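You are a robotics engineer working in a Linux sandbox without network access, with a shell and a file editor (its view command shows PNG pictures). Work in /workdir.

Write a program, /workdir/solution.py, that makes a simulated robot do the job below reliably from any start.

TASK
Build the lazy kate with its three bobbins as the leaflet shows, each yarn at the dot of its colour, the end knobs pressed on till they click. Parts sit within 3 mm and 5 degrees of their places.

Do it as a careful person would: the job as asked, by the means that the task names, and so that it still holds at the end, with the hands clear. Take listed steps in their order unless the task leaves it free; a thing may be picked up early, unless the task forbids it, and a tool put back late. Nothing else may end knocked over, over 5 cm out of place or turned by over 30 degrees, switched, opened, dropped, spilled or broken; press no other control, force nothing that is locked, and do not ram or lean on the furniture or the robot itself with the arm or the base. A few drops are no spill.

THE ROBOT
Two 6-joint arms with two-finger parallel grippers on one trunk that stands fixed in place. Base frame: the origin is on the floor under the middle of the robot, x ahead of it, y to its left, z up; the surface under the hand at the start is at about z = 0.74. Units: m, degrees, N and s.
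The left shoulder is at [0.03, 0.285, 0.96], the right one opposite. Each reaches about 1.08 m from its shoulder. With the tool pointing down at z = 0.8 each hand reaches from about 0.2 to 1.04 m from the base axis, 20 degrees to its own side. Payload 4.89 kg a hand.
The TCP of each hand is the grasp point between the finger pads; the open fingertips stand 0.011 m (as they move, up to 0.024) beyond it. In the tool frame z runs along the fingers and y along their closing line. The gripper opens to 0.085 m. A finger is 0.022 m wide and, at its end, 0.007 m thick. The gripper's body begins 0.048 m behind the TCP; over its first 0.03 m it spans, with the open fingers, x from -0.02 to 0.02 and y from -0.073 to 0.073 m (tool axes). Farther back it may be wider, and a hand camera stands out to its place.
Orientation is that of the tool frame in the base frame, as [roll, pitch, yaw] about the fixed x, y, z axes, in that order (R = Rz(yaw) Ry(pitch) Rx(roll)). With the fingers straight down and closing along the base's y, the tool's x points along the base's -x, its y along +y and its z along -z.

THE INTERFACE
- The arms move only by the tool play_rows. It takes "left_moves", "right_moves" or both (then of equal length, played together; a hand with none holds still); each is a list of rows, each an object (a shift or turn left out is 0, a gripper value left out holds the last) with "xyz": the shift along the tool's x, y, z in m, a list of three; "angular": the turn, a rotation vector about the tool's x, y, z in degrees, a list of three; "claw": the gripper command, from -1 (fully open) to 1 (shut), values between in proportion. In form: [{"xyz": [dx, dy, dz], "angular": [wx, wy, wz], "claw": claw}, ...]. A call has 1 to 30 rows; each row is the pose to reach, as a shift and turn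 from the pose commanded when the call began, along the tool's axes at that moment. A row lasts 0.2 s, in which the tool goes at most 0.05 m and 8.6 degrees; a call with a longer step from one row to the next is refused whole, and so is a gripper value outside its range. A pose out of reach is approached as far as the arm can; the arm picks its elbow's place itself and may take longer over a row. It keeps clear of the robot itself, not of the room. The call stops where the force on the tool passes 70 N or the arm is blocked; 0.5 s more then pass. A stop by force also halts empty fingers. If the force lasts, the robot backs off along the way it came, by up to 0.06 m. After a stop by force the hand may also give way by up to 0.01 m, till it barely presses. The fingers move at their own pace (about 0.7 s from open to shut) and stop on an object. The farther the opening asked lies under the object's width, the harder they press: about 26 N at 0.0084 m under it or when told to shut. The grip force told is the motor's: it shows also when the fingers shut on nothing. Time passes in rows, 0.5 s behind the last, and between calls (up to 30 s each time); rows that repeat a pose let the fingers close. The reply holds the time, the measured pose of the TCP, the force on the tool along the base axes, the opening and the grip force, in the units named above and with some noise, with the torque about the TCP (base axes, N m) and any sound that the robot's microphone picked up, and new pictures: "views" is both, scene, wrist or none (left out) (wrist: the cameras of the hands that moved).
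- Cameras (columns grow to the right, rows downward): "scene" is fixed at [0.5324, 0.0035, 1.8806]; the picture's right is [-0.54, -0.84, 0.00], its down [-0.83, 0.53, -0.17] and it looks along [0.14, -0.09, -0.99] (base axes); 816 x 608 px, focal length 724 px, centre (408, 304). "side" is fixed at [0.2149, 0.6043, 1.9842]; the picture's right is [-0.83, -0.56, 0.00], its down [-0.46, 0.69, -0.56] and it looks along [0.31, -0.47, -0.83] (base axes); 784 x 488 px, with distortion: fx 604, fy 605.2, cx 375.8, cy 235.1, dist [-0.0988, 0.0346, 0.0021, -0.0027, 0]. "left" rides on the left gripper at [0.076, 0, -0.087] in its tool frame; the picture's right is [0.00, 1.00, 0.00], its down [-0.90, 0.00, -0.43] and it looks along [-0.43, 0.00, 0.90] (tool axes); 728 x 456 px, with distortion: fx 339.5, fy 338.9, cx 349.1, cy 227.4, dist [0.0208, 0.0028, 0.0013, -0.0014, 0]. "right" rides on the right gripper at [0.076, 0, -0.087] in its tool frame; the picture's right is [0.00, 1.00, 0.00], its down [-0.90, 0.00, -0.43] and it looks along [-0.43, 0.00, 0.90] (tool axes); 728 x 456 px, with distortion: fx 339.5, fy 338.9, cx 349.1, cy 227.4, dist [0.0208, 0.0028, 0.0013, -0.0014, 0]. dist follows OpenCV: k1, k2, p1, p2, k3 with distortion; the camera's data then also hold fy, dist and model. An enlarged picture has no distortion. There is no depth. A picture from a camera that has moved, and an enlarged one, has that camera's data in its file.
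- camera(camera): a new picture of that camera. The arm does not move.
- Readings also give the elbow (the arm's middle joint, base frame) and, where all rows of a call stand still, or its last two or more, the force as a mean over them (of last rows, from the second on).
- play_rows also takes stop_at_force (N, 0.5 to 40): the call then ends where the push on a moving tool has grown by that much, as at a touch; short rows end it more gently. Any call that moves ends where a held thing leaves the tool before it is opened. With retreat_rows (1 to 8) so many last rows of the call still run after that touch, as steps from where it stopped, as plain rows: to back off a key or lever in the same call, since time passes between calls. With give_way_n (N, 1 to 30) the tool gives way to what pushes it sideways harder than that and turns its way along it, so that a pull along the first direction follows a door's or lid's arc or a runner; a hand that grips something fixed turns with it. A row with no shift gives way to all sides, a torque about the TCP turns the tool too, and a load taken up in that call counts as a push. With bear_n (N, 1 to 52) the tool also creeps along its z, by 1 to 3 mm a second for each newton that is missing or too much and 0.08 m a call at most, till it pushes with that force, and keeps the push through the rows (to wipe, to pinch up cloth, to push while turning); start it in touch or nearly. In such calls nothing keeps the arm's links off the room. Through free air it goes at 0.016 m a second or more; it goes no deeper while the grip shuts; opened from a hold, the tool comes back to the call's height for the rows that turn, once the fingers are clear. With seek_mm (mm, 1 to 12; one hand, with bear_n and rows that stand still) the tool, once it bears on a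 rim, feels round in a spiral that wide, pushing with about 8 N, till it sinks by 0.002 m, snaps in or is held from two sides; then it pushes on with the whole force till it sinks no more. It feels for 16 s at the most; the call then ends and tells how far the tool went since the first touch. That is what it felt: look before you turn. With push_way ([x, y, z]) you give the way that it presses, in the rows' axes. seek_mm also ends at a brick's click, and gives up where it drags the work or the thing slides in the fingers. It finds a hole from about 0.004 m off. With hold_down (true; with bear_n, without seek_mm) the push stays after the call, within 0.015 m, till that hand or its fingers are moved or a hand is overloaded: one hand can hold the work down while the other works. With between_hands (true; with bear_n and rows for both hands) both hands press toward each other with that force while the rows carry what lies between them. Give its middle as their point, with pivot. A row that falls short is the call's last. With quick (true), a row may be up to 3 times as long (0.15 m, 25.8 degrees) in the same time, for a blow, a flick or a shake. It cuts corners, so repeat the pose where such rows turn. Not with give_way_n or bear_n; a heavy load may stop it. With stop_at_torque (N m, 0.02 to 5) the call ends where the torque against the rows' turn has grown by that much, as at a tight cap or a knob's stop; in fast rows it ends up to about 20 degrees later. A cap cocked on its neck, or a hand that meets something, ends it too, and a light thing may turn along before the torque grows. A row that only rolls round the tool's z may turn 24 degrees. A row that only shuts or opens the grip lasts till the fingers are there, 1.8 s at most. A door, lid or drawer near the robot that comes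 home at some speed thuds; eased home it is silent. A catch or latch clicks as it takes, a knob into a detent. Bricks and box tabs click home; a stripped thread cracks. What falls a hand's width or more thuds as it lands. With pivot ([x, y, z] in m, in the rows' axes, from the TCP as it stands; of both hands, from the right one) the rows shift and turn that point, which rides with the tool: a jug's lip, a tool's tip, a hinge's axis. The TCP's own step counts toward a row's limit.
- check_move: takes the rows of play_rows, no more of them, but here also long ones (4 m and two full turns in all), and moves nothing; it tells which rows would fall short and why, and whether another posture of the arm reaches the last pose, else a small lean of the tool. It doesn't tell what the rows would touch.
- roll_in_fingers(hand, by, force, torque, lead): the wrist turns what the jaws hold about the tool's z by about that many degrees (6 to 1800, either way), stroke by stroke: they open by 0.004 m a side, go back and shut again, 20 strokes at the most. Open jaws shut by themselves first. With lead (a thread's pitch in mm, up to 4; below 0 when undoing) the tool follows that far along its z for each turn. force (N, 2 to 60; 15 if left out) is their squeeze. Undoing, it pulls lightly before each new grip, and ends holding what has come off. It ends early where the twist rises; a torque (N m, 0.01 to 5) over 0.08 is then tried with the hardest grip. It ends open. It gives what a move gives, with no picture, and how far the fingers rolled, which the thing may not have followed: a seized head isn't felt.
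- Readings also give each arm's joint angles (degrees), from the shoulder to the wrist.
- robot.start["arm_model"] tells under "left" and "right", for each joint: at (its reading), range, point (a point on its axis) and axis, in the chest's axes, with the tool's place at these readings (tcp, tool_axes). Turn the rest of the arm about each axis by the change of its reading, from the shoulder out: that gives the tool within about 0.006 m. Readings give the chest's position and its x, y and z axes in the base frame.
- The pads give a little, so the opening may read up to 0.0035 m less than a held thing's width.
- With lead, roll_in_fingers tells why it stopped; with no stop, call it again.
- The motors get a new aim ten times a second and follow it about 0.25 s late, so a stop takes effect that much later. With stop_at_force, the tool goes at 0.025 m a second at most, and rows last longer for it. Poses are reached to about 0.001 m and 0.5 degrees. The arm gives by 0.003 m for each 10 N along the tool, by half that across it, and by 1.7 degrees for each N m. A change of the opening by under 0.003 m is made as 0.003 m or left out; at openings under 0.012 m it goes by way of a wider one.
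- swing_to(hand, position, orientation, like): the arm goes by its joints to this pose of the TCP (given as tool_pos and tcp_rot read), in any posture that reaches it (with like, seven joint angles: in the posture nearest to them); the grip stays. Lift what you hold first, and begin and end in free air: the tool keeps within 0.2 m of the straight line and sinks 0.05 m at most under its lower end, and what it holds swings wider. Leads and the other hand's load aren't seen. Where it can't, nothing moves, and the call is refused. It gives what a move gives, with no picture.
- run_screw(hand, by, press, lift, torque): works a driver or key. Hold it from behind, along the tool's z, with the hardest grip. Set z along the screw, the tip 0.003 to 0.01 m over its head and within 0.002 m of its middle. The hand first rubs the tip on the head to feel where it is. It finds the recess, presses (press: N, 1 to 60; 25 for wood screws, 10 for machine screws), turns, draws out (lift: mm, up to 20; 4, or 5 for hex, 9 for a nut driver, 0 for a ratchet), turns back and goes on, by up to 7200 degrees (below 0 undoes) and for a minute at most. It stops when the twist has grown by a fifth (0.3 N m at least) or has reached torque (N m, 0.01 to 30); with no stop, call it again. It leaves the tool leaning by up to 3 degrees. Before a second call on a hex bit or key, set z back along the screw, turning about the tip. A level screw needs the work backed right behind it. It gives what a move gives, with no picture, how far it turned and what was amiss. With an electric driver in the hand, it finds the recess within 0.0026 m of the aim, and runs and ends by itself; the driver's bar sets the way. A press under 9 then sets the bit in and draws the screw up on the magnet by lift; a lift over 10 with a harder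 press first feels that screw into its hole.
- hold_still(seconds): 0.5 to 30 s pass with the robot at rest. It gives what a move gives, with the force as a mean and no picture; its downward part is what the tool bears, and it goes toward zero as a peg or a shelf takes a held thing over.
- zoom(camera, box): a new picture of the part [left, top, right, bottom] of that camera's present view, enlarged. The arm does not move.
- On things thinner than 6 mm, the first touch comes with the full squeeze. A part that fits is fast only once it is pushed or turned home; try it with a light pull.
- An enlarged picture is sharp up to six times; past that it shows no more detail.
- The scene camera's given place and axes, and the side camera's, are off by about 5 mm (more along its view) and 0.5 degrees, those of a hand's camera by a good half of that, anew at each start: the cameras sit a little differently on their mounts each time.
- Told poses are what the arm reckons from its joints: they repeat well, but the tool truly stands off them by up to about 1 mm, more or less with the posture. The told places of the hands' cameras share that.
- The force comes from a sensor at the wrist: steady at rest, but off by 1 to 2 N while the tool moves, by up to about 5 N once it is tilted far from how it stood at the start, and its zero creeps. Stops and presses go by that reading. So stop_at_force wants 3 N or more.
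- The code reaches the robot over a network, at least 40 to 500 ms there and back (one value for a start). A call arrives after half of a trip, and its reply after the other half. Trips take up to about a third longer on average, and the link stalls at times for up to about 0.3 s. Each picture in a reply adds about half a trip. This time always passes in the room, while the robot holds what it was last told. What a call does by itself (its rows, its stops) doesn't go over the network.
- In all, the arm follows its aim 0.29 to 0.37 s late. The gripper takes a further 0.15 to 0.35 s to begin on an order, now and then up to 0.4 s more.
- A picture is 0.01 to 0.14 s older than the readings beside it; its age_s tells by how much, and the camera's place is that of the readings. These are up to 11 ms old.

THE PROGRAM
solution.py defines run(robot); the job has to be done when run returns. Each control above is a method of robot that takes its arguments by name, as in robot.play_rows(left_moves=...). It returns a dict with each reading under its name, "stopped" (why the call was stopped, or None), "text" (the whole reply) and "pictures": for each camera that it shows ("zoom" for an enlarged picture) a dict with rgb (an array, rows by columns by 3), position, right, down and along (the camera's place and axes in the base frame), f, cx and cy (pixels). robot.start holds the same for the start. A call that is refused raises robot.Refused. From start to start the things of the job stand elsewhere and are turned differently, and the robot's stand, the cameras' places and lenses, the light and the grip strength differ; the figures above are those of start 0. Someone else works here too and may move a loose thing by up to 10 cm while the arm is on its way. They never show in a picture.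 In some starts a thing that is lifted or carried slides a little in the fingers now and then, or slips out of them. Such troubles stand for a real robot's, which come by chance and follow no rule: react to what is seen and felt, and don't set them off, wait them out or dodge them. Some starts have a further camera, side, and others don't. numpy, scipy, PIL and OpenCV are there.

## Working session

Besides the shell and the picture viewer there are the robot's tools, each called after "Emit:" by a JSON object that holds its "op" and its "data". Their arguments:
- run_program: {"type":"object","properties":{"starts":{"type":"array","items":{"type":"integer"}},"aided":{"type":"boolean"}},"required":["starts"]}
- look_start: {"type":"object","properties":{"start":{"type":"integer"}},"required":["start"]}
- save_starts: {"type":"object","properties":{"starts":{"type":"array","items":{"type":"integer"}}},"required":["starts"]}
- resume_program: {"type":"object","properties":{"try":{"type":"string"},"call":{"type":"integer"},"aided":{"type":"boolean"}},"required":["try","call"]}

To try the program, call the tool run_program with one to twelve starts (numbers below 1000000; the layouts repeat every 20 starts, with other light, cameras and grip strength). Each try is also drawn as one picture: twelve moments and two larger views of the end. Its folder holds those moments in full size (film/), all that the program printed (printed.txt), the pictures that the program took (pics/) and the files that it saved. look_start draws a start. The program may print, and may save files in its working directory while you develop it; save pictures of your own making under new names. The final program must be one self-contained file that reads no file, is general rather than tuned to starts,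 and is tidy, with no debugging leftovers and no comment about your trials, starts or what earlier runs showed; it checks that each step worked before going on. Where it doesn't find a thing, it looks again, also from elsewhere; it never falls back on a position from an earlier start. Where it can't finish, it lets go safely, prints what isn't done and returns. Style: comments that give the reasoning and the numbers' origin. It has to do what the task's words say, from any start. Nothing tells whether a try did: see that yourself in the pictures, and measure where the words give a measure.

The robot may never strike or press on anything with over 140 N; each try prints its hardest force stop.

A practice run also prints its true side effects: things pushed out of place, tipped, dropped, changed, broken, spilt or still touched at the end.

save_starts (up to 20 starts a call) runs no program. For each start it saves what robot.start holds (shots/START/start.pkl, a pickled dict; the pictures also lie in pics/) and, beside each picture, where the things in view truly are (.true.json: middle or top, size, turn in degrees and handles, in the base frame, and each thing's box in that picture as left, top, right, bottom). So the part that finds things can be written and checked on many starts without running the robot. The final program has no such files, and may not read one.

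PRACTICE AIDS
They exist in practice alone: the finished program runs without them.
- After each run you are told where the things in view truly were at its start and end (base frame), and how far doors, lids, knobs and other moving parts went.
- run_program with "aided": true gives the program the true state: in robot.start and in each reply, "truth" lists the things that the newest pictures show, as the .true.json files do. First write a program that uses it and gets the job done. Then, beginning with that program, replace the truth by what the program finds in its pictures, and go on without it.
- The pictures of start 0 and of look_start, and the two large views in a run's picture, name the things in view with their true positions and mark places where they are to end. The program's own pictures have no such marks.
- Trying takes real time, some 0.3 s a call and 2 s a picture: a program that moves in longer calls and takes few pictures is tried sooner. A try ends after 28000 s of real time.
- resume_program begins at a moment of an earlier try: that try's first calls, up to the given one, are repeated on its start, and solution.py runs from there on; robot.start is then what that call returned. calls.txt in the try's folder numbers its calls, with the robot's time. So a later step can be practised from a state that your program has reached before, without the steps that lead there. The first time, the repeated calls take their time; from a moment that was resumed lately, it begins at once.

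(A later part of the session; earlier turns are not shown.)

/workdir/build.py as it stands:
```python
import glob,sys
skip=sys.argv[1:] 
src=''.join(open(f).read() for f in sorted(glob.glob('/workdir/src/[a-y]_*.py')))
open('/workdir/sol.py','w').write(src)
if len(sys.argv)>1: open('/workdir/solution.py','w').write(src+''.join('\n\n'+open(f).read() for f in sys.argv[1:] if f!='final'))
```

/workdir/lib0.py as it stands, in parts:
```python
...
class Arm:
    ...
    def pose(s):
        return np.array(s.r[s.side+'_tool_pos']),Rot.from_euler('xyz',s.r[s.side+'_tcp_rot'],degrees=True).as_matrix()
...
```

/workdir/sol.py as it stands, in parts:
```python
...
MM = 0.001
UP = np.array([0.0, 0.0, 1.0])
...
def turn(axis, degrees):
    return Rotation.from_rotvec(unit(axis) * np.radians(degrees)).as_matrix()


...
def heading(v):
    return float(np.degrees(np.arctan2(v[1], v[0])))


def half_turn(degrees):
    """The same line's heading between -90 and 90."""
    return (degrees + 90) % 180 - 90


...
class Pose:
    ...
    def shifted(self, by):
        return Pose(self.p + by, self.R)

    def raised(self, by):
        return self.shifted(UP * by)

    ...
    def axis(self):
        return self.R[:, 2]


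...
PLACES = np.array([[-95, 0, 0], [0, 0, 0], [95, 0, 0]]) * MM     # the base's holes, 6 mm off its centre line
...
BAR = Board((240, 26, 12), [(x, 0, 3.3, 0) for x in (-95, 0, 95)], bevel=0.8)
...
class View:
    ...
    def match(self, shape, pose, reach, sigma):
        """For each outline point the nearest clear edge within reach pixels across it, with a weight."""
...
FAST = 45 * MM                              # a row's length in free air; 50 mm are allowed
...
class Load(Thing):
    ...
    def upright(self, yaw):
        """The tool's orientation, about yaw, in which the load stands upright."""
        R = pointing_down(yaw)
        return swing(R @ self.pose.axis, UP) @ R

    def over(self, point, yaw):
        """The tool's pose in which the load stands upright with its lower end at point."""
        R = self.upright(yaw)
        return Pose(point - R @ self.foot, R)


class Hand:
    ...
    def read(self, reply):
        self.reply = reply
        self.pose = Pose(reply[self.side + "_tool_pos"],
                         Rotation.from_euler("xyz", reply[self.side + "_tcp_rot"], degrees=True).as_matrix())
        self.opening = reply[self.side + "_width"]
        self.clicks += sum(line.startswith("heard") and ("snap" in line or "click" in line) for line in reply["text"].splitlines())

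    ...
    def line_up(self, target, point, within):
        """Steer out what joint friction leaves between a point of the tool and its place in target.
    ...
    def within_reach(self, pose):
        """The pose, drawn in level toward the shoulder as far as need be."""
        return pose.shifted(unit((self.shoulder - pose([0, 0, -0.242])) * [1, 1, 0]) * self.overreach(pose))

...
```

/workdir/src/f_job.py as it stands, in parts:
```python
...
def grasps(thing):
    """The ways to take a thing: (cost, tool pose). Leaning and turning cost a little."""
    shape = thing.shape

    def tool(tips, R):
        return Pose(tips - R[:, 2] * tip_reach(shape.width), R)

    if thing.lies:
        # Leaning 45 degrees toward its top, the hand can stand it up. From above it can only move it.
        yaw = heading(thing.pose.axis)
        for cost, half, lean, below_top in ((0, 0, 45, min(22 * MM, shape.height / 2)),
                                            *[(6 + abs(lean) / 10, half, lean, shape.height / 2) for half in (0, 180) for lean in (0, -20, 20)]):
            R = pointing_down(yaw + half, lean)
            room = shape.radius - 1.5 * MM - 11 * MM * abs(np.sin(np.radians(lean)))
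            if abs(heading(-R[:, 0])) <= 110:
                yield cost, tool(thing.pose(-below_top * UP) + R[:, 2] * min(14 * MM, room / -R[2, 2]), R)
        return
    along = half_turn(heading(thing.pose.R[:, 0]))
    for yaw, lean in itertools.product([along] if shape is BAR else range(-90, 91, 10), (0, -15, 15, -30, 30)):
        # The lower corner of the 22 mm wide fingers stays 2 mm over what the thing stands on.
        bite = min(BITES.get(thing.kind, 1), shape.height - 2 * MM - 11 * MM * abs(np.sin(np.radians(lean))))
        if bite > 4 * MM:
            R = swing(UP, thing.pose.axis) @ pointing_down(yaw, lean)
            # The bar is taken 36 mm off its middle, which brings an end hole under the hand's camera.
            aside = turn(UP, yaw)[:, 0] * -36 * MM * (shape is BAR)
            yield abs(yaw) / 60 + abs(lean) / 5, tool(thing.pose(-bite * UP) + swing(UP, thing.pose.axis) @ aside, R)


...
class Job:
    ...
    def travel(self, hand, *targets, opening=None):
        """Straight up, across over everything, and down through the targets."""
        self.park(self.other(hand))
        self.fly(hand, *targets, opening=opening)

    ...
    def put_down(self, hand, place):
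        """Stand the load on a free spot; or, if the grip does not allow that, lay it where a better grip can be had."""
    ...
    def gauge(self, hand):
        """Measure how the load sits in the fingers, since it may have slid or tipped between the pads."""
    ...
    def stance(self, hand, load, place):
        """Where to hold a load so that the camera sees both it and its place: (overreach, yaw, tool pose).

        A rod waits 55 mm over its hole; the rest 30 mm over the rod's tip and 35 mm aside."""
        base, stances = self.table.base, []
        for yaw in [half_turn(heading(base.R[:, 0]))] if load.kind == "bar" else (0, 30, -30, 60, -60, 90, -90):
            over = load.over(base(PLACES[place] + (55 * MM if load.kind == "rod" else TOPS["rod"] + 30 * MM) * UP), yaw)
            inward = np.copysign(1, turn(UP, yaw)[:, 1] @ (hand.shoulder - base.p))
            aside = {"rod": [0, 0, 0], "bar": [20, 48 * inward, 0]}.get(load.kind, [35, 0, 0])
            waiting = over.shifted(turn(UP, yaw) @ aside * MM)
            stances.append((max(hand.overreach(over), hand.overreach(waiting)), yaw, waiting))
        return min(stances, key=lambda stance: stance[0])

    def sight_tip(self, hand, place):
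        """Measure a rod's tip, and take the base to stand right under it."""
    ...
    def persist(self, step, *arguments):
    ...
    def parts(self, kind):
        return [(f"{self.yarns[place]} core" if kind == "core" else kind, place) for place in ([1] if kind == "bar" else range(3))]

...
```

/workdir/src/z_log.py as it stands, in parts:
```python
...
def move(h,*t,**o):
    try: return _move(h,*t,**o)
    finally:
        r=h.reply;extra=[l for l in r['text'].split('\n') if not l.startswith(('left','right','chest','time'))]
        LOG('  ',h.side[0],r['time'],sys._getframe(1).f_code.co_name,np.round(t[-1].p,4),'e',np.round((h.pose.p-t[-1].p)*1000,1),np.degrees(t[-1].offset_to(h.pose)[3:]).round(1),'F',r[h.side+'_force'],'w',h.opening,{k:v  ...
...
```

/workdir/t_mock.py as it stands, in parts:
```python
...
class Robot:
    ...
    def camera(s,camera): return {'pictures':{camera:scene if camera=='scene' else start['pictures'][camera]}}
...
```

```bash
cd /workdir && for d in runs/010_start* runs/011_start*; do echo "# $d: $(cat $d/printed.txt | tr '\n' ';' | cut -c1-400)"; done; grep -B3 -A1 "has left the fingers" runs/011_start11[48]/log.txt runs/010_start*/log.txt | grep -v options | cut -c1-260 | head -90
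```

```text
# runs/010_start100: Setback: the blue core is not where it was;Setback: the bar did not go in;The lazy kate is built.;
# runs/010_start101: Setback: the whorl is not where it was;Setback: the right arm did not arrive: None;Setback: the right arm did not arrive: None;Not done: 2 attempts failed [('blue core', 2), ('red core', 0), ('rod', 0), ('rod', 1), ('rod', 2), ('washer', 0), ('washer', 1), ('washer', 2), ('whorl', 0), ('whorl', 1), ('whorl', 2)];
# runs/010_start102: The lazy kate is built.;
# runs/010_start103: Setback: the rod did not go in;Setback: the rod did not go in;Not done: 2 attempts failed [('rod', 0)];
# runs/010_start104: Setback: the red core is not where it was;The lazy kate is built.;
# runs/010_start105: The lazy kate is built.;
# runs/010_start106: Setback: the red core is not where it was;The lazy kate is built.;
# runs/010_start107: Setback: the blue core has left the fingers;The lazy kate is built.;
# runs/010_start108: Setback: the rod did not go in;Setback: the rod did not go in;Not done: 2 attempts failed [('rod', 0)];
# runs/010_start109: The lazy kate is built.;
# runs/010_start110: Setback: the flange has left the fingers;Setback: the bar did not go in;Setback: the base is not where it was;Not done: 2 attempts failed [('blue core', 2), ('flange', 0), ('flange', 1), ('flange', 2), ('red core', 0), ('rod', 0), ('rod', 1), ('rod', 2), ('washer', 0), ('washer', 1), ('washer', 2), ('whorl', 0), ('whorl', 1), ('whorl', 2), ('yellow core', 1)];
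# runs/010_start111: The lazy kate is built.;
# runs/011_start112: Setback: the blue core is not where it was;Setback: a rod's tip is not where it should be;Setback: a rod's tip is not where it should be;Setback: a rod's tip is not where it should be;Setback: a rod's tip is not where it should be;Giving up: 4 attempts failed;Not done: bar at the yellow dot, knob at the red dot, knob at the yellow dot, knob at the blue dot, click at the red dot, click at the yello
# runs/011_start113: The lazy kate is built.;
# runs/011_start114: Setback: the whorl has left the fingers;Setback: the whorl has left the fingers;Setback: the flange has left the fingers;The lazy kate is built.;
# runs/011_start115: Setback: the left arm did not arrive: None;The lazy kate is built.;
# runs/011_start116: Setback: the whorl is not where it was;The lazy kate is built.;
# runs/011_start117: The lazy kate is built.;
# runs/011_start118: Setback: the blue core has left the fingers;Setback: the yellow core has left the fingers;The lazy kate is built.;
# runs/011_start119: The lazy kate is built.;
# runs/011_start120: Setback: the washer is not where it was;The lazy kate is built.;
# runs/011_start121: The lazy kate is built.;
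# runs/011_start126: The lazy kate is built.;
# runs/011_start128: Setback: a part did not go in;The lazy kate is built.;
runs/011_start114/log.txt-   r 297.9 pick [ 0.597  -0.3557  0.7732] e [ 0.4 -0.2 -0.1] [-0.1 -0.1 -0.1] F [-0.4, -0.1, 0.4] w 0.0548 {'opening': 0} 
runs/011_start114/log.txt-    pick [0.6 0.  7.5] [-0.1 -0. ]
runs/011_start114/log.txt-   r 299.9 fly [0.6545 0.1347 0.9548] e [ -57.3 -490.3  -96. ] [ 0.2 -0.1 -0.1] F [0.1, 0.1, 0.0] w 0.0 {'opening': None} ['stopped in row 5 (right hand): the held thing left the tool; the commanded pose is now the measured one']
runs/011_start114/log.txt:!! add the whorl has left the fingers
runs/011_start114/log.txt-   r 303.9 fly [ 0.33 -0.55  1.12] e [-0.3  0.8  0. ] [ 0.1 -0.3 -0.1] F [-0.3, 1.1, 0.1] w 0.0 {'opening': None} 
--
runs/011_start114/log.txt-   r 330.2 pick [ 0.596  -0.3554  0.7727] e [ 0.1  0.3 -0.1] [-0.1  0.   0. ] F [-0.5, 0.6, -0.3] w 0.0545 {'opening': 0} 
runs/011_start114/log.txt-    pick [-0.1 -0.   7.3] [-0. -0.]
runs/011_start114/log.txt-   r 333.4 fly [0.6539 0.1347 0.9546] e [ -41.1 -343.1    6.8] [-0.   0.  -0.1] F [-0.2, 0.2, 0.2] w 0.0 {'opening': None} ['heard: thud', 'stopped in row 11 (right hand): the held thing left the tool; the commanded pose is now the me
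runs/011_start114/log.txt:!! add the whorl has left the fingers
runs/011_start114/log.txt-   r 336.8 fly [ 0.33 -0.55  1.12] e [0.4 0.2 0.2] [ 0.1 -0.1 -0.1] F [0.5, 0.4, -0.2] w 0.0 {'opening': None} 
--
runs/011_start114/log.txt-   r 558.7 pick [ 0.7037 -0.3619  0.7739] e [-0.1  0.1 -0. ] [-0.1  0.   0.1] F [0.3, 0.6, 1.2] w 0.056 {'opening': 0} 
runs/011_start114/log.txt-    pick [-0.1 -0.  11.7] [ 0. -0.]
runs/011_start114/log.txt-   r 562.7 fly [0.6535 0.1341 0.955 ] e [  20.2 -194.5    7. ] [-0.   0.2  0.3] F [0.3, 0.5, 0.2] w 0.0 {'opening': None} ['heard: thud', 'stopped in row 15 (right hand): the held thing left the tool; the commanded pose is now the mea
runs/011_start114/log.txt:!! add the flange has left the fingers
runs/011_start114/log.txt-   r 566.6 fly [ 0.33 -0.55  1.12] e [-0.2  0.4  0.1] [ 0.2 -0.  -0.2] F [0.7, 0.4, 0.2] w 0.0 {'opening': None} 
--
runs/011_start118/log.txt-   r 299.7 pick [ 0.7476 -0.2251  0.8195] e [ 0.1 -0.   0.2] [ 0.1  0.1 -0.1] F [-0.6, -0.5, 0.3] w 0.0419 {'opening': 0} 
runs/011_start118/log.txt-    pick [ 0.2 -0.  -2.9] [0.1 0. ]
runs/011_start118/log.txt-   r 302.2 fly [ 0.5953 -0.0827  0.9997] e [ 82.3 -77.3   5.9] [-0.3 -0.3 -0.2] F [0.3, -0.1, -0.6] w 0.0007 {'opening': None} ['heard: thud', 'stopped in row 10 (right hand): the held thing left the tool; the commanded pose is now th
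runs/011_start118/log.txt:!! add the blue core has left the fingers
runs/011_start118/log.txt-   r 305.5 fly [ 0.33 -0.55  1.12] e [-0.1  0.4  0. ] [ 0.1 -0.1 -0.1] F [0.5, -0.3, 0.1] w 0.0 {'opening': None} 
--
runs/011_start118/log.txt-== put_down [1]
runs/011_start118/log.txt-   r 373.1 fly [ 0.7402 -0.3003  0.7966] e [  0.1   0.2 138.7] [-0.1 -0.1  0. ] F [0.0, -0.3, 0.0] w 0.0 {'opening': None} ['heard: thud', 'stopped in row 15 (right hand): the held thing left the tool; the commanded pose is now the me
runs/011_start118/log.txt:!! put_down the yellow core has left the fingers
runs/011_start118/log.txt:!! add the yellow core has left the fingers
runs/011_start118/log.txt-   r 376.5 fly [ 0.33 -0.55  1.12] e [ 0.   0.8 -0.3] [-0.1 -0.   0. ] F [0.4, 0.0, 0.4] w 0.0 {'opening': None} 
--
runs/010_start107/log.txt-   r 345.5 pick [ 0.7277 -0.233   0.8192] e [-0.4 -0.2 -0. ] [ 0.2 -0.  -0.1] F [0.4, 0.0, 0.8] w 0.042 {'opening': 0} 
runs/010_start107/log.txt-    pick [-0.7  0.  -3.2] [0. 0.]
runs/010_start107/log.txt-   r 348.4 fly [ 0.756  -0.0052  0.9999] e [-11.5 -92.5  -1.1] [-0.3  0.2 -0.2] F [0.5, -0.4, 0.8] w 0.0 {'opening': None} ['heard: thud', 'stopped in row 11 (right hand): the held thing left the tool; the commanded pose is now the me
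runs/010_start107/log.txt:!! add the blue core has left the fingers
runs/010_start107/log.txt-   r 352.2 fly [ 0.33 -0.55  1.12] e [-0.5 -0.4 -0.9] [-0.1  0.  -0.2] F [0.7, 0.0, 0.4] w 0.0 {'opening': None} 
--
runs/010_start110/log.txt-   r 444.1 pick [ 0.7109 -0.2647  0.7732] e [-0.  -0.2 -0.4] [-0.1  0.3 -0.1] F [-0.1, 0.7, 0.8] w 0.0562 {'opening': 0} 
runs/010_start110/log.txt-    pick [ 0.  0. 11.] [ 0.2 -0. ]
runs/010_start110/log.txt-   r 447.3 fly [0.7153 0.0999 0.9534] e [  -3.  -230.9   10.5] [-0.1  0.2  0.1] F [0.3, -0.5, 0.6] w 0.0016 {'opening': None} ['heard: thud', 'stopped in row 11 (right hand): the held thing left the tool; the commanded pose is now the
runs/010_start110/log.txt:!! add the flange has left the fingers
runs/010_start110/log.txt-   r 451.3 fly [ 0.33 -0.55  1.12] e [-0.4 -0.1 -0.3] [-0.1 -0.3  0.2] F [0.7, -0.1, 0.4] w 0.0 {'opening': None} 
```

```bash
cd /workdir && cat > t_a.py <<'E'
import re,glob,numpy as np
for d in sorted(glob.glob('runs/011_start*')):
    out=[];pick=None;name=None
    for l in open(d+'/log.txt'):
        m=re.match(r"== add \['([^']*)'",l)
        if m: name=m[1]
        m=re.match(r"    (pick|gauge|gauge_rod) \[([^]]*)\]",l)
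        if m:
            v=np.array(m[2].split(),float)
            if m[1]=='pick': pick=v
            elif pick is not None:
                if np.linalg.norm((v-pick)[[0,2]])>2.5: out.append(f"{name}{np.round(v-pick,0)[[0,2]]}")
                pick=None
        if 'has left' in l and '!! add' in l: out.append('DROP '+name)
    print(d[-3:],*out)
E
python t_a.py; grep -n "rod" runs/011_start128/log.txt | head -3 | cut -c1-100; awk '/== add \[.rod., 2/{f=1} /== add \[.washer/{f=0} f' runs/011_start128/log.txt | grep -v options | cut -c1-200 | grep -E "gauge|lower|pick \[|!!|sight" | head -70
```

```text
112
113
114 DROP whorl DROP whorl whorl[-0.  4.] DROP flange
115
116
117 washer[ 2. -3.]
118 DROP blue core DROP yellow core
119
120
121
126 flange[ 0. -5.]
128 bar[-1.  5.]
38:    prepare (['red', 'yellow', 'blue'], np.float64(0.7397029967069975), 'base [ 0.739 -0.062  0.7
39:== add ['rod', 0]
55:    look gauge_rod call 37
   l 109.6 pick [0.7041 0.1512 0.869 ] e [0.1 0.  0.5] [ 0.   0.3 -0.1] F [-0.4, 0.3, 0.3] w 0.0204 {'stop_at_force': 8} 
   l 111.3 pick [0.7041 0.1512 0.8692] e [0.1 0.1 0.4] [-0.2 -0.3 -0.1] F [0.2, 0.6, 0.2] w 0.0079 {'opening': 0} 
    pick [  0.1   0.  -27.5] [-0.2 -0. ]
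    look gauge_rod call 70
    fit gauge_rod 0.30 [0.7064 0.0269 0.9695] d [-0.  -0.3 -8.6] lean [-0.2  0.1] n1 0.0s
    gauge_rod [  0.1   0.  -27.5]
    look sight_base call 71
    fit sight_base 0.66 [ 0.7334 -0.0636  0.7717] d [0.3 0.2 0. ] lean [ 0. -0.] n3 0.1s
   l 116.7 lower [0.7068 0.0276 0.9082] e [-0.5  0.   0.2] [-0.1 -0.1 -0.1] F [-0.4, -0.2, -0.3] w 0.0079  
   l 120.3 lower [0.7066 0.0276 0.8582] e [-0.   0.7 24.8] [-0.1 -0.2 -0.1] F [0.4, -0.2, 0.7] w 0.0079 {'stop_at_force': 7} ["stopped in row 15 (left hand): the force on the tool changed by as much a
    lower depth 13.2 of 38.0 off [-0.2 -0.5]
    look gauge_rod call 75
    fit gauge_rod 0.41 [0.7069 0.0262 0.9707] d [-0.  -0.9 -7.3] lean [ 0.2 -0.1] n1 0.0s
    gauge_rod [ 11.6  -0.9 -29.2]
    look sight_base call 76
    fit sight_base 0.65 [ 0.7332 -0.0636  0.7717] d [-0.1  0.1 -0. ] lean [0. 0.] n3 0.0s
   l 125.3 lower [0.7183 0.0285 0.9065] e [ 0.1 -0.5  0.6] [ 0.1  0.2 -0.1] F [-0.3, -0.3, -0.1] w 0.0079  
   l 126.5 lower [0.7183 0.0283 0.8562] e [ 0.1 -0.1 49.1] [ 0.1  0.  -0.1] F [0.4, -0.2, 0.5] w 0.0079 {'stop_at_force': 7} ["stopped in row 3 (left hand): the force on the tool changed by as much as
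    lower depth -10.8 of 38.0 off [0.1 0.1]
    look gauge_rod call 80
    fit gauge_rod 0.39 [0.7069 0.0279 0.9784] d [-0.1  0.4 -0.3] lean [0. 0.] n1 0.0s
    gauge_rod [  1.6  -0.6 -19.9]
    look sight_base call 81
    fit sight_base 0.65 [ 0.7332 -0.0634  0.7717] d [-0.1  0.1 -0. ] lean [0. 0.] n3 0.1s
   l 131.6 lower [0.7111 0.0284 0.9158] e [ 0.6 -0.1 -0.3] [-0.   0.   0.4] F [-0.7, -0.3, -0.3] w 0.0079  
   l 135.8 lower [0.7113 0.0283 0.8661] e [ 0.   0.1 38.9] [ 0.  0. -0.] F [-0.6, -0.3, 0.2] w 0.0079 {'stop_at_force': 7} ["stopped in row 7 (left hand): the force on the tool changed by as much as w
    lower depth -1.2 of 38.0 off [-0.1 -0. ]
    look gauge_rod call 87
    fit gauge_rod 0.45 [0.7064 0.0273 0.9793] d [-0.1 -0.1  0.4] lean [-0.1  0. ] n1 0.0s
    gauge_rod [  0.4  -0.7 -19.1]
    look sight_base call 88
    fit sight_base 0.65 [ 0.7333 -0.0636  0.7717] d [ 0.1 -0.2  0. ] lean [0. 0.] n3 0.1s
   l 140.8 lower [0.7041 0.0283 0.9166] e [-0.3 -0.5 -0.3] [ 0.   0.  -0.1] F [-0.3, -0.3, -0.2] w 0.0079  
   l 144.1 lower [0.7042 0.0286 0.8668] e [ 0.7 -0.2 38.2] [ 0.   0.  -0.1] F [0.0, 0.0, 0.5] w 0.0079 {'stop_at_force': 7} ["stopped in row 8 (left hand): the force on the tool changed by as much as 
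    lower depth -0.4 of 38.0 off [-0.8 -0.1]
    look gauge_rod call 93
    fit gauge_rod 0.40 [0.7066 0.0279 0.9786] d [-0.1  0.   0.2] lean [ 0.1 -0.1] n1 0.0s
    gauge_rod [  0.   -0.7 -18.9]
    look sight_base call 94
    fit sight_base 0.64 [ 0.7331 -0.0635  0.7717] d [-0.2  0.  -0. ] lean [0. 0.] n3 0.1s
   l 149.1 lower [0.7125 0.0283 0.9168] e [-0.2  0.3  0.2] [ 0.1  0.1 -0.1] F [-0.4, -0.3, -0.6] w 0.0079  
   l 152.4 lower [0.7126 0.0283 0.867 ] e [-0.1  0.  38. ] [ 0.1  0.1 -0.1] F [-0.3, 0.0, 0.4] w 0.0079 {'stop_at_force': 7} ["stopped in row 8 (left hand): the force on the tool changed by as much as
    lower depth -0.2 of 38.0 off [ 0.3 -0.2]
    look gauge_rod call 99
    fit gauge_rod 0.44 [0.7064 0.0277 0.9786] d [-0.1  0.2  0.2] lean [-0.1 -0. ] n1 0.0s
    gauge_rod [ -0.1  -0.5 -18.9]
    look sight_base call 100
    fit sight_base 0.65 [ 0.7336 -0.0634  0.7717] d [ 0.4  0.1 -0. ] lean [0. 0.] n3 0.1s
   l 157.4 lower [0.7009 0.0282 0.9168] e [ 0.2 -0.4  0.1] [-0.  -0.1 -0.1] F [-0.5, 0.2, -0.5] w 0.0079  
   l 160.7 lower [0.7006 0.0283 0.8671] e [-0.4  0.1 38.2] [-0.  -0.1 -0.1] F [-0.6, -0.3, 0.8] w 0.0079 {'stop_at_force': 7} ["stopped in row 8 (left hand): the force on the tool changed by as much a
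    lower depth -0.5 of 38.0 off [ 0.5 -0.2]
!! add a part did not go in
    look gauge_rod call 107
    fit gauge_rod 0.43 [0.7071 0.0279 0.9789] d [-0.1  0.   0.1] lean [-0.1  0. ] n1 0.0s
    gauge_rod [ -0.5  -0.5 -18.5]
    look sight_base call 108
    fit sight_base 0.65 [ 0.7334 -0.0636  0.7717] d [-0.2 -0.1 -0. ] lean [0. 0.] n3 0.1s
   l 171.2 lower [0.7063 0.0281 0.9172] e [ 0.7  0.2 -0.4] [ 0.  -0.1  0.4] F [-0.3, 0.2, -0.4] w 0.0079  
   l 177.6 lower [0.7062 0.0284 0.8671] e [ 0.4 -0.6 16.2] [ 0.1  0.2 -0. ] F [-0.5, 0.2, 0.7] w 0.0079 {'stop_at_force': 7} ["stopped in row 18 (left hand): the force on the tool changed by as much a
    lower depth 21.9 of 38.0 off [-0.  -0.2]
```

```bash
cd /workdir && cp -r src src_011 && python - <<'E'
import re
p='src/f_job.py';s=open(p).read()
s=s.replace("""            # The bar is taken 36 mm off its middle, which brings an end hole under the hand's camera.
            aside = turn(UP, yaw)[:, 0] * -36 * MM * (shape is BAR)""","""            # The bar is taken 18 mm off its middle, which brings an end hole under the hand's camera.
            aside = turn(UP, yaw)[:, 0] * -18 * MM * (shape is BAR)""")
s=s.replace('"bar": [20, 48 * inward, 0]','"bar": [0, 48 * inward, 0]')
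open(p,'w').write(s)
E
cat > x4.py <<'E'
def build(self):
    self.persist(self.prepare)
    for name,place in self.parts('rod'): self.persist(self.add,name,place)
    hand=self.pick('bar',1)
    S=hand.side
    def tq(): 
        r=self.robot.hold_still(seconds=0.6);return np.array(r[S+'_force']),np.array(r[S+'_wrist_torque'])@hand.pose.R
    for err in ((0,0,0),(0,1.6,1.0),(0,-1.6,1.0),(0,0,1.3),(0,2.5,0),(0,-1.2,-0.7),(0,0,0)):
        _,yaw,waiting=self.stance(hand,hand.load,1)
        waiting=hand.within_reach(waiting)
        way=turn(UP,yaw)
        aside=way[:,1]*np.copysign(55*MM,way[:,1]@(waiting.p-self.table.base.p))
        self.travel(hand,hand.within_reach(waiting.shifted(aside+UP*0.115)))
        tips=np.array([self.sight_tip(hand,p) for p in range(3)])
        hand.move(waiting)
        self.gauge(hand)
        end=min((0,2),key=lambda end:self.table.base(PLACES[end])@way[:,0])
        near=self.sight_tip(hand,end)
        mid=near+tips.mean(0)-tips[end]
        load=hand.load
        yaw+=half_turn(heading(tips[2]-tips[0])-heading(load.upright(yaw)@load.pose.R[:,0]))
        print('tips',((tips-tips.mean(0))@turn(UP,heading(tips[2]-tips[0]))*1000).round(2)[:,:2].ravel(),'near',((near-tips[end])@way*1000).round(2),'hd',round(half_turn(heading(tips[2]-tips[0])-heading(self.table.base.R[:,0])),2),'err',err)
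        entry=load.over(mid+way@[err[0],err[1],0]*MM,yaw+err[2])
        hand.move(entry.raised(22*MM),entry.raised(12*MM),step=[FAST,10*MM])
        hand.line_up(entry,hand.load.foot,0.4*MM)
        start=hand.aim.raised(entry.p[2]-hand.pose.p[2])
        F0,T0=tq();a0=np.degrees(hand.load.pose.axis[0])
        for d in (2,4.5):
            hand.move(start.raised(-d*MM),step=1.6*MM,stop_at_force=7)
            r=hand.reply;F1=np.array(r[S+'_force']);T1=np.array(r[S+'_wrist_torque'])@hand.pose.R
            F,T=tq();self.gauge(hand)
            print('  d',round((entry.p[2]-hand.pose.p[2])*1000,1),'stop',bool(r['stopped']),'F',(F-F0).round(1),'T',(T-T0).round(3),'T1',(T1-T0).round(3),'tilt',round(a0,2),round(np.degrees(hand.load.pose.axis[0]),2))
            if r['stopped']:break
        hand.move(hand.aim.raised(10*MM),hand.aim.raised(30*MM),step=[3*MM,10*MM])
    self.put_down(hand,1)
Job.build=build
E
python build.py src/z_log.py x4.py
```

```text
(no output)
```

Emit:
{"op": "run_program", "data": {"starts": [112,119,128,116]}}

```text
start 112: the program ran to its end; ended at 292 s after 210 calls; force stops 0; side effects: kate rail is still touched; picture: runs/012_start112/film.png
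truly, at the start (base frame, m): lazy kate base middle [0.609, -0.049, 0.756], turned -24.0 degrees; steel rod middle [0.558, 0.19, 0.822], turned -94.0 degrees; brake washer middle [0.577, 0.239, 0.772], turned -94.0 degrees; grooved whorl middle [0.572, -0.268, 0.759], turned -89.0 degrees; wound core middle [0.732, -0.319, 0.787], turned -155.0 degrees; bobbin flange middle [0.659, -0.266, 0.757], turned -89.0 degrees; steel rod middle [0.613, 0.186, 0.822], turned -94.0 degrees; brake washer middle [0.647, 0.234, 0.772], turned -94.0 degrees; grooved whorl middle [0.574, -0.355, 0.759], turned -89.0 degrees; wound core middle [0.843, -0.415, 0.775], turned -85.0 degrees; bobbin flange middle [0.661, -0.353, 0.757], turned -89.0 degrees; steel rod middle [0.668, 0.182, 0.822], turned -94.0 degrees; brake washer middle [0.717, 0.229, 0.772], turned -94.0 degrees; grooved whorl middle [0.576, -0.442, 0.759], turned -89.0 degrees; wound core middle [0.748, -0.244, 0.787], turned -72.0 degrees; bobbin flange middle [0.663, -0.44, 0.757], turned -89.0 degrees
truly, at the end (base frame, m): lazy kate base middle [0.609, -0.049, 0.756], turned -24.0 degrees; steel rod middle [0.698, -0.082, 0.827], turned -94.0 degrees; brake washer middle [0.577, 0.239, 0.772], turned -94.0 degrees; grooved whorl middle [0.572, -0.268, 0.759], turned -89.0 degrees; wound core middle [0.732, -0.319, 0.787], turned -155.0 degrees; bobbin flange middle [0.659, -0.266, 0.757], turned -89.0 degrees; steel rod middle [0.611, -0.044, 0.827], turned -94.0 degrees; brake washer middle [0.647, 0.234, 0.772], turned -94.0 degrees; grooved whorl middle [0.574, -0.355, 0.759], turned -89.0 degrees; wound core middle [0.843, -0.415, 0.775], turned -85.0 degrees; bobbin flange middle [0.661, -0.353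, 0.757], turned -89.0 degrees; steel rod middle [0.524, -0.005, 0.827], turned -94.0 degrees; brake washer middle [0.717, 0.229, 0.772], turned -94.0 degrees; grooved whorl middle [0.576, -0.442, 0.759], turned -89.0 degrees; wound core middle [0.748, -0.244, 0.787], turned -72.0 degrees; bobbin flange middle [0.663, -0.44, 0.757], turned -89.0 degrees
1 0.4 0.1] T [0.045 0.002 0.01 ] T1 [ 0.085 -0.005  0.02 ] tilt -0.43 -0.96
tips [-94.6   -0.02  -0.14   0.04  94.73  -0.02] near [-0.03 -0.39 -0.  ] hd -0.06 err (0, 1.6, 1.0)
  d 1.8 stop False F [ 0.3  0.  -0.2] T [ 0.002  0.032 -0.   ] T1 [-0.022 -0.001  0.001] tilt -1.13 -1.43
  d 3.6 stop False F [-0.3 -0.1  2.6] T [-0.015 -0.319  0.001] T1 [ 0.043 -0.311  0.   ] tilt -1.13 -1.16
tips [-94.5   -0.    -0.07   0.    94.57  -0.  ] near [-0.61 -0.23 -0.05] hd -0.02 err (0, -1.6, 1.0)
  d 0.7 stop False F [-0.1  0.1  3.2] T [-0.006  0.242 -0.001] T1 [ 0.036  0.289 -0.001] tilt -1.31 -1.19
  d 3.4 stop False F [-0.1  0.3  3.3] T [ 0.027  0.217 -0.001] T1 [-0.014  0.223 -0.001] tilt -1.31 -1.67
tips [-94.56   0.     0.01  -0.01  94.55   0.  ] near [-0.23 -0.11 -0.05] hd -0.04 err (0, 0, 1.3)
  d 1.1 stop False F [-0.2  0.5  2.5] T [ 0.082 -0.348 -0.002] T1 [ 0.05  -0.346 -0.011] tilt -1.86 -2.36
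  d 1.5 stop False F [-0.3  0.2  6.6] T [ 0.002 -0.229 -0.009] T1 [ 0.055 -0.153 -0.012] tilt -1.86 -2.56
tips [-94.57  -0.03  -0.22   0.06  94.78  -0.03] near [-0.7  -0.2  -0.06] hd -0.1 err (0, 2.5, 0)
  d 1.2 stop False F [0.5 0.4 0.6] T [ 0.092 -0.041  0.016] T1 [-0.009 -0.094  0.02 ] tilt -2.44 -2.68
  d 1.4 stop False F [0.1 0.  5.6] T [ 0.034 -0.169  0.018] T1 [0.058 0.007 0.007] tilt -2.44 -2.77
tips [-94.51   0.04   0.05  -0.08  94.46   0.04] near [-0.48 -0.19  0.  ] hd -0.03 err (0, -1.2, -0.7)
  d 1.3 stop False F [-0.4 -0.1  0.8] T [-0.05  -0.154 -0.008] T1 [-0.005 -0.13   0.   ] tilt -2.33 -2.77
  d 3.8 stop False F [-0.4  0.4  3.1] T [ 0.011 -0.38  -0.001] T1 [ 0.043 -0.428 -0.012] tilt -2.33 -2.8
tips [-94.56  -0.04  -0.19   0.07  94.75  -0.04] near [-0.29 -0.39 -0.06] hd -0.12 err (0, 0, 0)
  d 1.1 stop False F [-0.5 -0.2  0.3] T [-0.066 -0.047 -0.008] T1 [-0.06  -0.061  0.002] tilt -2.56 -2.48
  d 4.4 stop False F [-0.3 -0.2  0.5] T [-0.044 -0.024  0.002] T1 [-0.053 -0.02   0.002] tilt -2.56 -2.76
Giving up: there is no room to put the bar down
Setback: there is no room to put the bar down
Not done: washer at the red dot, washer at the yellow dot, washer at the blue dot, whorl at the red dot, whorl at the yellow dot, whorl at the blue dot, red core at the red dot, yellow core at the yellow dot, blue core at the blue dot, flange at the red dot, flange at the yellow dot, flange at the blue dot, bar at the yellow dot, knob at the red dot, knob at the yellow dot, knob at the blue dot, click at the red dot, click at the yellow dot, click at the blue dot

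start 119: the program ran to its end; ended at 323 s after 224 calls; force stops 0; side effects: none; picture: runs/012_start119/film.png
truly, at the start (base frame, m): lazy kate base middle [0.657, -0.083, 0.756], turned -39.0 degrees; steel rod middle [0.601, 0.147, 0.822], turned -88.0 degrees; brake washer middle [0.614, 0.199, 0.772], turned -88.0 degrees; grooved whorl middle [0.573, -0.278, 0.759], turned -90.0 degrees; wound core middle [0.747, -0.365, 0.787], turned -90.0 degrees; bobbin flange middle [0.676, -0.285, 0.757], turned -163.0 degrees; steel rod middle [0.656, 0.15, 0.822], turned -88.0 degrees; brake washer middle [0.684, 0.202, 0.772], turned -88.0 degrees; grooved whorl middle [0.573, -0.365, 0.759], turned -90.0 degrees; wound core middle [0.781, -0.484, 0.787], turned 138.0 degrees; bobbin flange middle [0.66, -0.365, 0.757], turned -90.0 degrees; steel rod middle [0.711, 0.152, 0.822], turned -88.0 degrees; brake washer middle [0.754, 0.205, 0.772], turned -88.0 degrees; grooved whorl middle [0.523, -0.466, 0.757], turned 144.0 degrees; wound core middle [0.747, -0.278, 0.787], turned -90.0 degrees; bobbin flange middle [0.66, -0.452, 0.757], turned -90.0 degrees
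truly, at the end (base frame, m): lazy kate base middle [0.657, -0.083, 0.756], turned -39.0 degrees; steel rod middle [0.734, -0.138, 0.827], turned -88.0 degrees; brake washer middle [0.614, 0.199, 0.772], turned -88.0 degrees; grooved whorl middle [0.573, -0.278, 0.759], turned -90.0 degrees; wound core middle [0.747, -0.365, 0.787], turned -90.0 degrees; bobbin flange middle [0.676, -0.285, 0.757], turned -163.0 degrees; steel rod middle [0.587, -0.018, 0.827], turned -88.0 degrees; brake washer middle [0.684, 0.202, 0.772], turned -88.0 degrees; grooved whorl middle [0.573, -0.365, 0.759], turned -90.0 degrees; wound core middle [0.781, -0.484, 0.787], turned 138.0 degrees; bobbin flange middle [0.66, -0.365, 0.757], turned -90.0 degrees; steel rod middle [0.661, -0.078, 0.827], turned -82.0 degrees; brake washer middle [0.754, 0.205, 0.772], turned -88.0 degrees; grooved whorl middle [0.523, -0.466, 0.757], turned 144.0 degrees; wound core middle [0.747, -0.278, 0.787], turned -90.0 degrees; bobbin flange middle [0.66, -0.452, 0.757], turned -90.0 degrees
0 stop False F [0.1 0.4 0.3] T [ 0.053 -0.03  -0.011] T1 [ 0.059 -0.022 -0.001] tilt -0.43 -0.76
  d 4.0 stop False F [0.4 0.8 0.6] T [ 0.132 -0.043 -0.012] T1 [ 0.136 -0.007 -0.002] tilt -0.43 -1.36
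tips [-94.7    0.02  -0.07  -0.03  94.77   0.02] near [-0.02  0.26 -0.06] hd -0.07 err (0, 1.6, 1.0)
  d 1.8 stop False F [ 0.3 -0.3  0.6] T [ 0.006  0.072 -0.   ] T1 [ 0.013  0.08  -0.   ] tilt -1.94 -2.26
  d 1.9 stop False F [0.2 0.  6.3] T [ 0.058 -0.072 -0.002] T1 [ 0.039 -0.031  0.008] tilt -1.94 -2.46
tips [-94.74  -0.04  -0.03   0.08  94.77  -0.04] near [-0.31  0.39 -0.05] hd -0.1 err (0, -1.6, 1.0)
  d 1.1 stop False F [0.4 0.3 2.2] T [0.054 0.213 0.008] T1 [0.003 0.228 0.01 ] tilt -2.76 -2.57
  d 4.6 stop False F [0.4 0.3 2.2] T [0.055 0.213 0.018] T1 [0.049 0.205 0.018] tilt -2.76 -3.54
tips [-94.7    0.     0.02  -0.    94.68   0.  ] near [-0.26 -0.23 -0.05] hd -0.12 err (0, 0, 1.3)
  d 1.4 stop False F [-0.2  0.2  0.8] T [ 0.016 -0.126 -0.002] T1 [ 0.037 -0.245 -0.004] tilt -4.95 -5.55
  d 1.6 stop False F [0.1 0.  6.1] T [ 0.017 -0.19   0.008] T1 [-0.018 -0.252  0.011] tilt -4.95 -5.71
tips [-94.7   -0.02  -0.03   0.04  94.74  -0.02] near [-0.23  0.11 -0.07] hd -0.08 err (0, 2.5, 0)
  d 0.7 stop False F [-0.3 -0.2  1.9] T [-0.035  0.182 -0.015] T1 [-0.057  0.186 -0.013] tilt -5.87 -6.17
  d 1.2 stop False F [-0.2 -0.3  6.1] T [-0.018  0.169 -0.018] T1 [-0.023  0.147 -0.018] tilt -5.87 -6.44
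tips [-94.69  -0.    -0.06   0.    94.74  -0.  ] near [-0.31  0.09 -0.07] hd -0.08 err (0, -1.2, -0.7)
  d 1.9 stop False F [-0.1  0.3  0.4] T [ 0.016 -0.027 -0.002] T1 [ 0.023 -0.019 -0.003] tilt -6.86 -6.69
  d 4.1 stop False F [0.1 0.  0.4] T [ 0.013  0.015 -0.001] T1 [ 0.034  0.01  -0.004] tilt -6.86 -7.15
tips [-94.7   -0.01   0.     0.03  94.7   -0.01] near [-0.32  0.47 -0.08] hd -0.1 err (0, 0, 0)
  d 1.9 stop False F [0.3 0.  0.2] T [0.04  0.032 0.004] T1 [0.073 0.007 0.009] tilt -8.31 -8.28
  d 4.3 stop False F [0.1 0.3 0.3] T [ 0.046 -0.024  0.003] T1 [ 0.031 -0.011  0.005] tilt -8.31 -8.27
Not done: washer at the red dot, washer at the yellow dot, washer at the blue dot, whorl at the red dot, whorl at the yellow dot, whorl at the blue dot, red core at the red dot, yellow core at the yellow dot, blue core at the blue dot, flange at the red dot, flange at the yellow dot, flange at the blue dot, bar at the yellow dot, knob at the red dot, knob at the yellow dot, knob at the blue dot, click at the red dot, click at the yellow dot, click at the blue dot

start 128: the program ran to its end; ended at 262 s after 205 calls; force stops 0; side effects: kate rail is still touched; picture: runs/012_start128/film.png
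truly, at the start (base frame, m): lazy kate base middle [0.74, -0.061, 0.756], turned 106.0 degrees; steel rod middle [0.705, 0.152, 0.822], turned -88.0 degrees; brake washer middle [0.718, 0.203, 0.772], turned -88.0 degrees; grooved whorl middle [0.673, -0.278, 0.759], turned -90.0 degrees; wound core middle [0.847, -0.365, 0.787], turned -90.0 degrees; bobbin flange middle [0.76, -0.278, 0.757], turned -90.0 degrees; steel rod middle [0.76, 0.154, 0.822], turned -88.0 degrees; brake washer middle [0.788, 0.206, 0.772], turned -88.0 degrees; grooved whorl middle [0.673, -0.365, 0.759], turned -90.0 degrees; wound core middle [0.95, -0.447, 0.761], turned -94.0 degrees; bobbin flange middle [0.76, -0.365, 0.757], turned -90.0 degrees; steel rod middle [0.815, 0.156, 0.822], turned -88.0 degrees; brake washer middle [0.858, 0.209, 0.772], turned -88.0 degrees; grooved whorl middle [0.673, -0.452, 0.759], turned -90.0 degrees; wound core middle [0.83, -0.271, 0.787], turned 50.0 degrees; bobbin flange middle [0.776, -0.48, 0.757], turned 63.0 degrees
truly, at the end (base frame, m): lazy kate base middle [0.74, -0.061, 0.756], turned 106.0 degrees; steel rod middle [0.707, 0.028, 0.827], turned -88.0 degrees; brake washer middle [0.718, 0.203, 0.772], turned -88.0 degrees; grooved whorl middle [0.673, -0.278, 0.759], turned -90.0 degrees; wound core middle [0.847, -0.365, 0.787], turned -90.0 degrees; bobbin flange middle [0.76, -0.278, 0.757], turned -90.0 degrees; steel rod middle [0.734, -0.063, 0.827], turned -88.0 degrees; brake washer middle [0.788, 0.206, 0.772], turned -88.0 degrees; grooved whorl middle [0.673, -0.365, 0.759], turned -90.0 degrees; wound core middle [0.95, -0.447, 0.761], turned -94.0 degrees; bobbin flange middle [0.76, -0.365, 0.757], turned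 -90.0 degrees; steel rod middle [0.76, -0.154, 0.827], turned -87.0 degrees; brake washer middle [0.858, 0.209, 0.772], turned -88.0 degrees; grooved whorl middle [0.673, -0.452, 0.759], turned -90.0 degrees; wound core middle [0.83, -0.271, 0.787], turned 50.0 degrees; bobbin flange middle [0.776, -0.48, 0.757], turned 63.0 degrees
stop False F [ 0.4 -0.4  0.1] T [0.025 0.059 0.   ] T1 [ 0.069 -0.022 -0.   ] tilt -0.22 -0.36
tips [-94.57   0.01   0.05  -0.03  94.52   0.01] near [-0.22  0.41 -0.08] hd -0.01 err (0, 1.6, 1.0)
  d 1.6 stop False F [0.1 0.2 1.5] T [ 0.013 -0.111  0.021] T1 [ 0.04  -0.029  0.03 ] tilt -0.32 -0.47
  d 2.9 stop False F [ 0.4 -0.3  3.6] T [ 0.055 -0.286  0.021] T1 [ 0.129 -0.358  0.01 ] tilt -0.32 -0.53
tips [-94.67  -0.     0.14   0.    94.53  -0.  ] near [-0.08  0.74 -0.07] hd 0.08 err (0, -1.6, 1.0)
  d 1.6 stop False F [ 0.1 -0.1  2.8] T [-0.    0.24  0.03] T1 [-0.013  0.215  0.03 ] tilt -0.48 -0.54
  d 1.8 stop False F [0.  0.5 6.5] T [-0.016  0.225  0.03 ] T1 [-0.004  0.323  0.02 ] tilt -0.48 -0.7
tips [-94.34   0.03  -0.03  -0.06  94.36   0.03] near [ 0.15  0.68 -0.07] hd 0.02 err (0, 0, 1.3)
  d 1.8 stop False F [0.1 0.4 0.8] T [ 0.022 -0.004 -0.01 ] T1 [ 0.063 -0.001 -0.   ] tilt -0.38 -0.73
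  d 2.3 stop False F [0.5 0.2 4.3] T [ 0.046  0.287 -0.   ] T1 [ 0.018  0.31  -0.   ] tilt -0.38 -0.9
tips [-94.37   0.03  -0.02  -0.06  94.39   0.03] near [-0.1   0.24 -0.08] hd -0.05 err (0, 2.5, 0)
  d 1.5 stop False F [-0.5  0.3  0.8] T [-0.048 -0.087 -0.009] T1 [ 0.022 -0.004 -0.01 ] tilt -0.85 -0.95
  d 1.6 stop False F [-0.5  0.4  6. ] T [-0.008  0.029  0.01 ] T1 [0.   0.   0.01] tilt -0.85 -1.04
tips [-94.7   -0.06   0.16   0.11  94.54  -0.06] near [ 0.17  0.42 -0.09] hd 0.08 err (0, -1.2, -0.7)
  d 1.4 stop False F [-0.2 -0.3  1.9] T [-0.052 -0.19  -0.009] T1 [-0.055 -0.253  0.002] tilt -1.0 -0.85
  d 3.4 stop False F [-0.5 -0.4  3.6] T [-0.095 -0.337 -0.007] T1 [-0.068 -0.247 -0.008] tilt -1.0 -1.15
tips [-94.5    0.08   0.08  -0.15  94.43   0.08] near [-0.19  0.92 -0.07] hd 0.05 err (0, 0, 0)
  d 2.5 stop False F [-0.8  0.1  0.3] T [-0.118 -0.024  0.022] T1 [-0.058 -0.048  0.011] tilt -1.03 -0.7
  d 4.7 stop False F [-0.5 -0.2  0.4] T [-0.075  0.009  0.021] T1 [-0.086 -0.025  0.022] tilt -1.03 -0.62
Giving up: there is no room to put the bar down
Setback: there is no room to put the bar down
Not done: washer at the red dot, washer at the yellow dot, washer at the blue dot, whorl at the red dot, whorl at the yellow dot, whorl at the blue dot, red core at the red dot, yellow core at the yellow dot, blue core at the blue dot, flange at the red dot, flange at the yellow dot, flange at the blue dot, bar at the yellow dot, knob at the red dot, knob at the yellow dot, knob at the blue dot, click at the red dot, click at the yellow dot, click at the blue dot

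start 116: the program ran to its end; ended at 338 s after 203 calls; force stops 0; side effects: kate rail is still touched; picture: runs/012_start116/film.png
truly, at the start (base frame, m): lazy kate base middle [0.719, -0.014, 0.756], turned -55.0 degrees; steel rod middle [0.627, 0.232, 0.822], turned -100.0 degrees; brake washer middle [0.651, 0.28, 0.772], turned -100.0 degrees; grooved whorl middle [0.62, -0.268, 0.759], turned -91.0 degrees; wound core middle [0.792, -0.359, 0.787], turned -91.0 degrees; bobbin flange middle [0.707, -0.27, 0.757], turned -91.0 degrees; steel rod middle [0.682, 0.223, 0.822], turned -100.0 degrees; brake washer middle [0.72, 0.268, 0.772], turned -100.0 degrees; grooved whorl middle [0.618, -0.355, 0.759], turned -91.0 degrees; wound core middle [0.879, -0.394, 0.775], turned -19.0 degrees; bobbin flange middle [0.697, -0.362, 0.757], turned 157.0 degrees; steel rod middle [0.736, 0.213, 0.822], turned -100.0 degrees; brake washer middle [0.789, 0.255, 0.772], turned -100.0 degrees; grooved whorl middle [0.587, -0.46, 0.759], turned 125.0 degrees; wound core middle [0.794, -0.272, 0.787], turned -91.0 degrees; bobbin flange middle [0.753, -0.46, 0.757], turned 19.0 degrees
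truly, at the end (base frame, m): lazy kate base middle [0.719, -0.014, 0.756], turned -55.0 degrees; steel rod middle [0.669, 0.067, 0.827], turned -100.0 degrees; brake washer middle [0.651, 0.28, 0.772], turned -100.0 degrees; grooved whorl middle [0.62, -0.268, 0.759], turned -91.0 degrees; wound core middle [0.792, -0.359, 0.787], turned -91.0 degrees; bobbin flange middle [0.707, -0.27, 0.757], turned -91.0 degrees; steel rod middle [0.724, -0.011, 0.827], turned -100.0 degrees; brake washer middle [0.72, 0.268, 0.772], turned -100.0 degrees; grooved whorl middle [0.618, -0.355, 0.759], turned -91.0 degrees; wound core middle [0.879, -0.394, 0.775], turned -19.0 degrees; bobbin flange middle [0.697, -0.362, 0.757], turned 157.0 degrees; steel rod middle [0.779, -0.088, 0.827], turned -100.0 degrees; brake washer middle [0.789, 0.255, 0.772], turned -100.0 degrees; grooved whorl middle [0.587, -0.46, 0.759], turned 125.0 degrees; wound core middle [0.794, -0.272, 0.787], turned -91.0 degrees; bobbin flange middle [0.753, -0.46, 0.757], turned 19.0 degrees
p False F [-0.2  0.   0.1] T [-0.036 -0.001 -0.01 ] T1 [-0.017  0.024 -0.01 ] tilt 0.11 -0.19
tips [-94.48   0.1   -0.13  -0.2   94.61   0.1 ] near [-0.02  0.03 -0.04] hd -0.04 err (0, 1.6, 1.0)
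  d 1.4 stop False F [-0.1  0.  -0.5] T [-0.006  0.008 -0.01 ] T1 [-0.035  0.049 -0.01 ] tilt -0.52 -0.83
  d 3.6 stop False F [-0.1 -0.4  1.2] T [-0.011 -0.12   0.   ] T1 [ 0.033 -0.112  0.01 ] tilt -0.52 -0.75
tips [-94.32   0.03  -0.01  -0.07  94.33   0.03] near [-0.17  0.5  -0.03] hd 0.01 err (0, -1.6, 1.0)
  d 1.1 stop False F [-0.6  0.1  2.7] T [-0.087  0.035 -0.009] T1 [-0.022  0.132 -0.001] tilt -0.99 -1.22
  d 1.3 stop False F [-0.3 -0.4  7.5] T [-0.107  0.096 -0.009] T1 [-0.108  0.132 -0.009] tilt -0.99 -1.63
tips [-94.34   0.04  -0.    -0.09  94.34   0.04] near [-0.25  0.46 -0.04] hd -0.03 err (0, 0, 1.3)
  d 2.0 stop False F [0.  0.  1.7] T [ 0.018  0.126 -0.013] T1 [ 0.008  0.156 -0.013] tilt -2.0 -2.77
  d 3.7 stop False F [0.2 0.1 1.5] T [ 0.043  0.144 -0.004] T1 [-0.031  0.176 -0.012] tilt -2.0 -4.03
tips [-94.36   0.03  -0.07  -0.06  94.43   0.03] near [-0.29  0.34 -0.04] hd 0.03 err (0, 2.5, 0)
  d 1.4 stop False F [0.  0.5 0.7] T [ 0.035 -0.135  0.009] T1 [ 0.02  -0.096  0.01 ] tilt -4.53 -5.64
  d 4.1 stop False F [0.2 0.1 1.4] T [ 0.026 -0.141 -0.01 ] T1 [-0.012 -0.156  0.004] tilt -4.53 -4.9
tips [-94.29  -0.01  -0.08   0.02  94.37  -0.01] near [ 0.02  0.84 -0.04] hd 0.05 err (0, -1.2, -0.7)
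  d 1.6 stop False F [0.2 0.4 1.4] T [ 0.036 -0.036 -0.002] T1 [-0.008 -0.042  0.001] tilt -4.65 -4.53
  d 1.9 stop False F [-0.1  0.   5.7] T [-0.029 -0.117  0.005] T1 [-0.048 -0.142  0.007] tilt -4.65 -4.48
tips [-94.46   0.05  -0.22  -0.1   94.68   0.05] near [-0.21  0.67 -0.03] hd 0.09 err (0, 0, 0)
  d 2.1 stop False F [ 0.1  0.1 -0.2] T [0.012 0.02  0.019] T1 [0.015 0.034 0.018] tilt -4.59 -4.5
  d 4.0 stop False F [ 0.1  0.5 -0.3] T [ 0.044 -0.03  -0.013] T1 [ 0.014 -0.002 -0.001] tilt -4.59 -4.46
Giving up: there is no room to put the bar down
Setback: there is no room to put the bar down
Not done: washer at the red dot, washer at the yellow dot, washer at the blue dot, whorl at the red dot, whorl at the yellow dot, whorl at the blue dot, red core at the red dot, yellow core at the yellow dot, blue core at the blue dot, flange at the red dot, flange at the yellow dot, flange at the blue dot, bar at the yellow dot, knob at the red dot, knob at the yellow dot, knob at the blue dot, click at the red dot, click at the yellow dot, click at the blue dot
```

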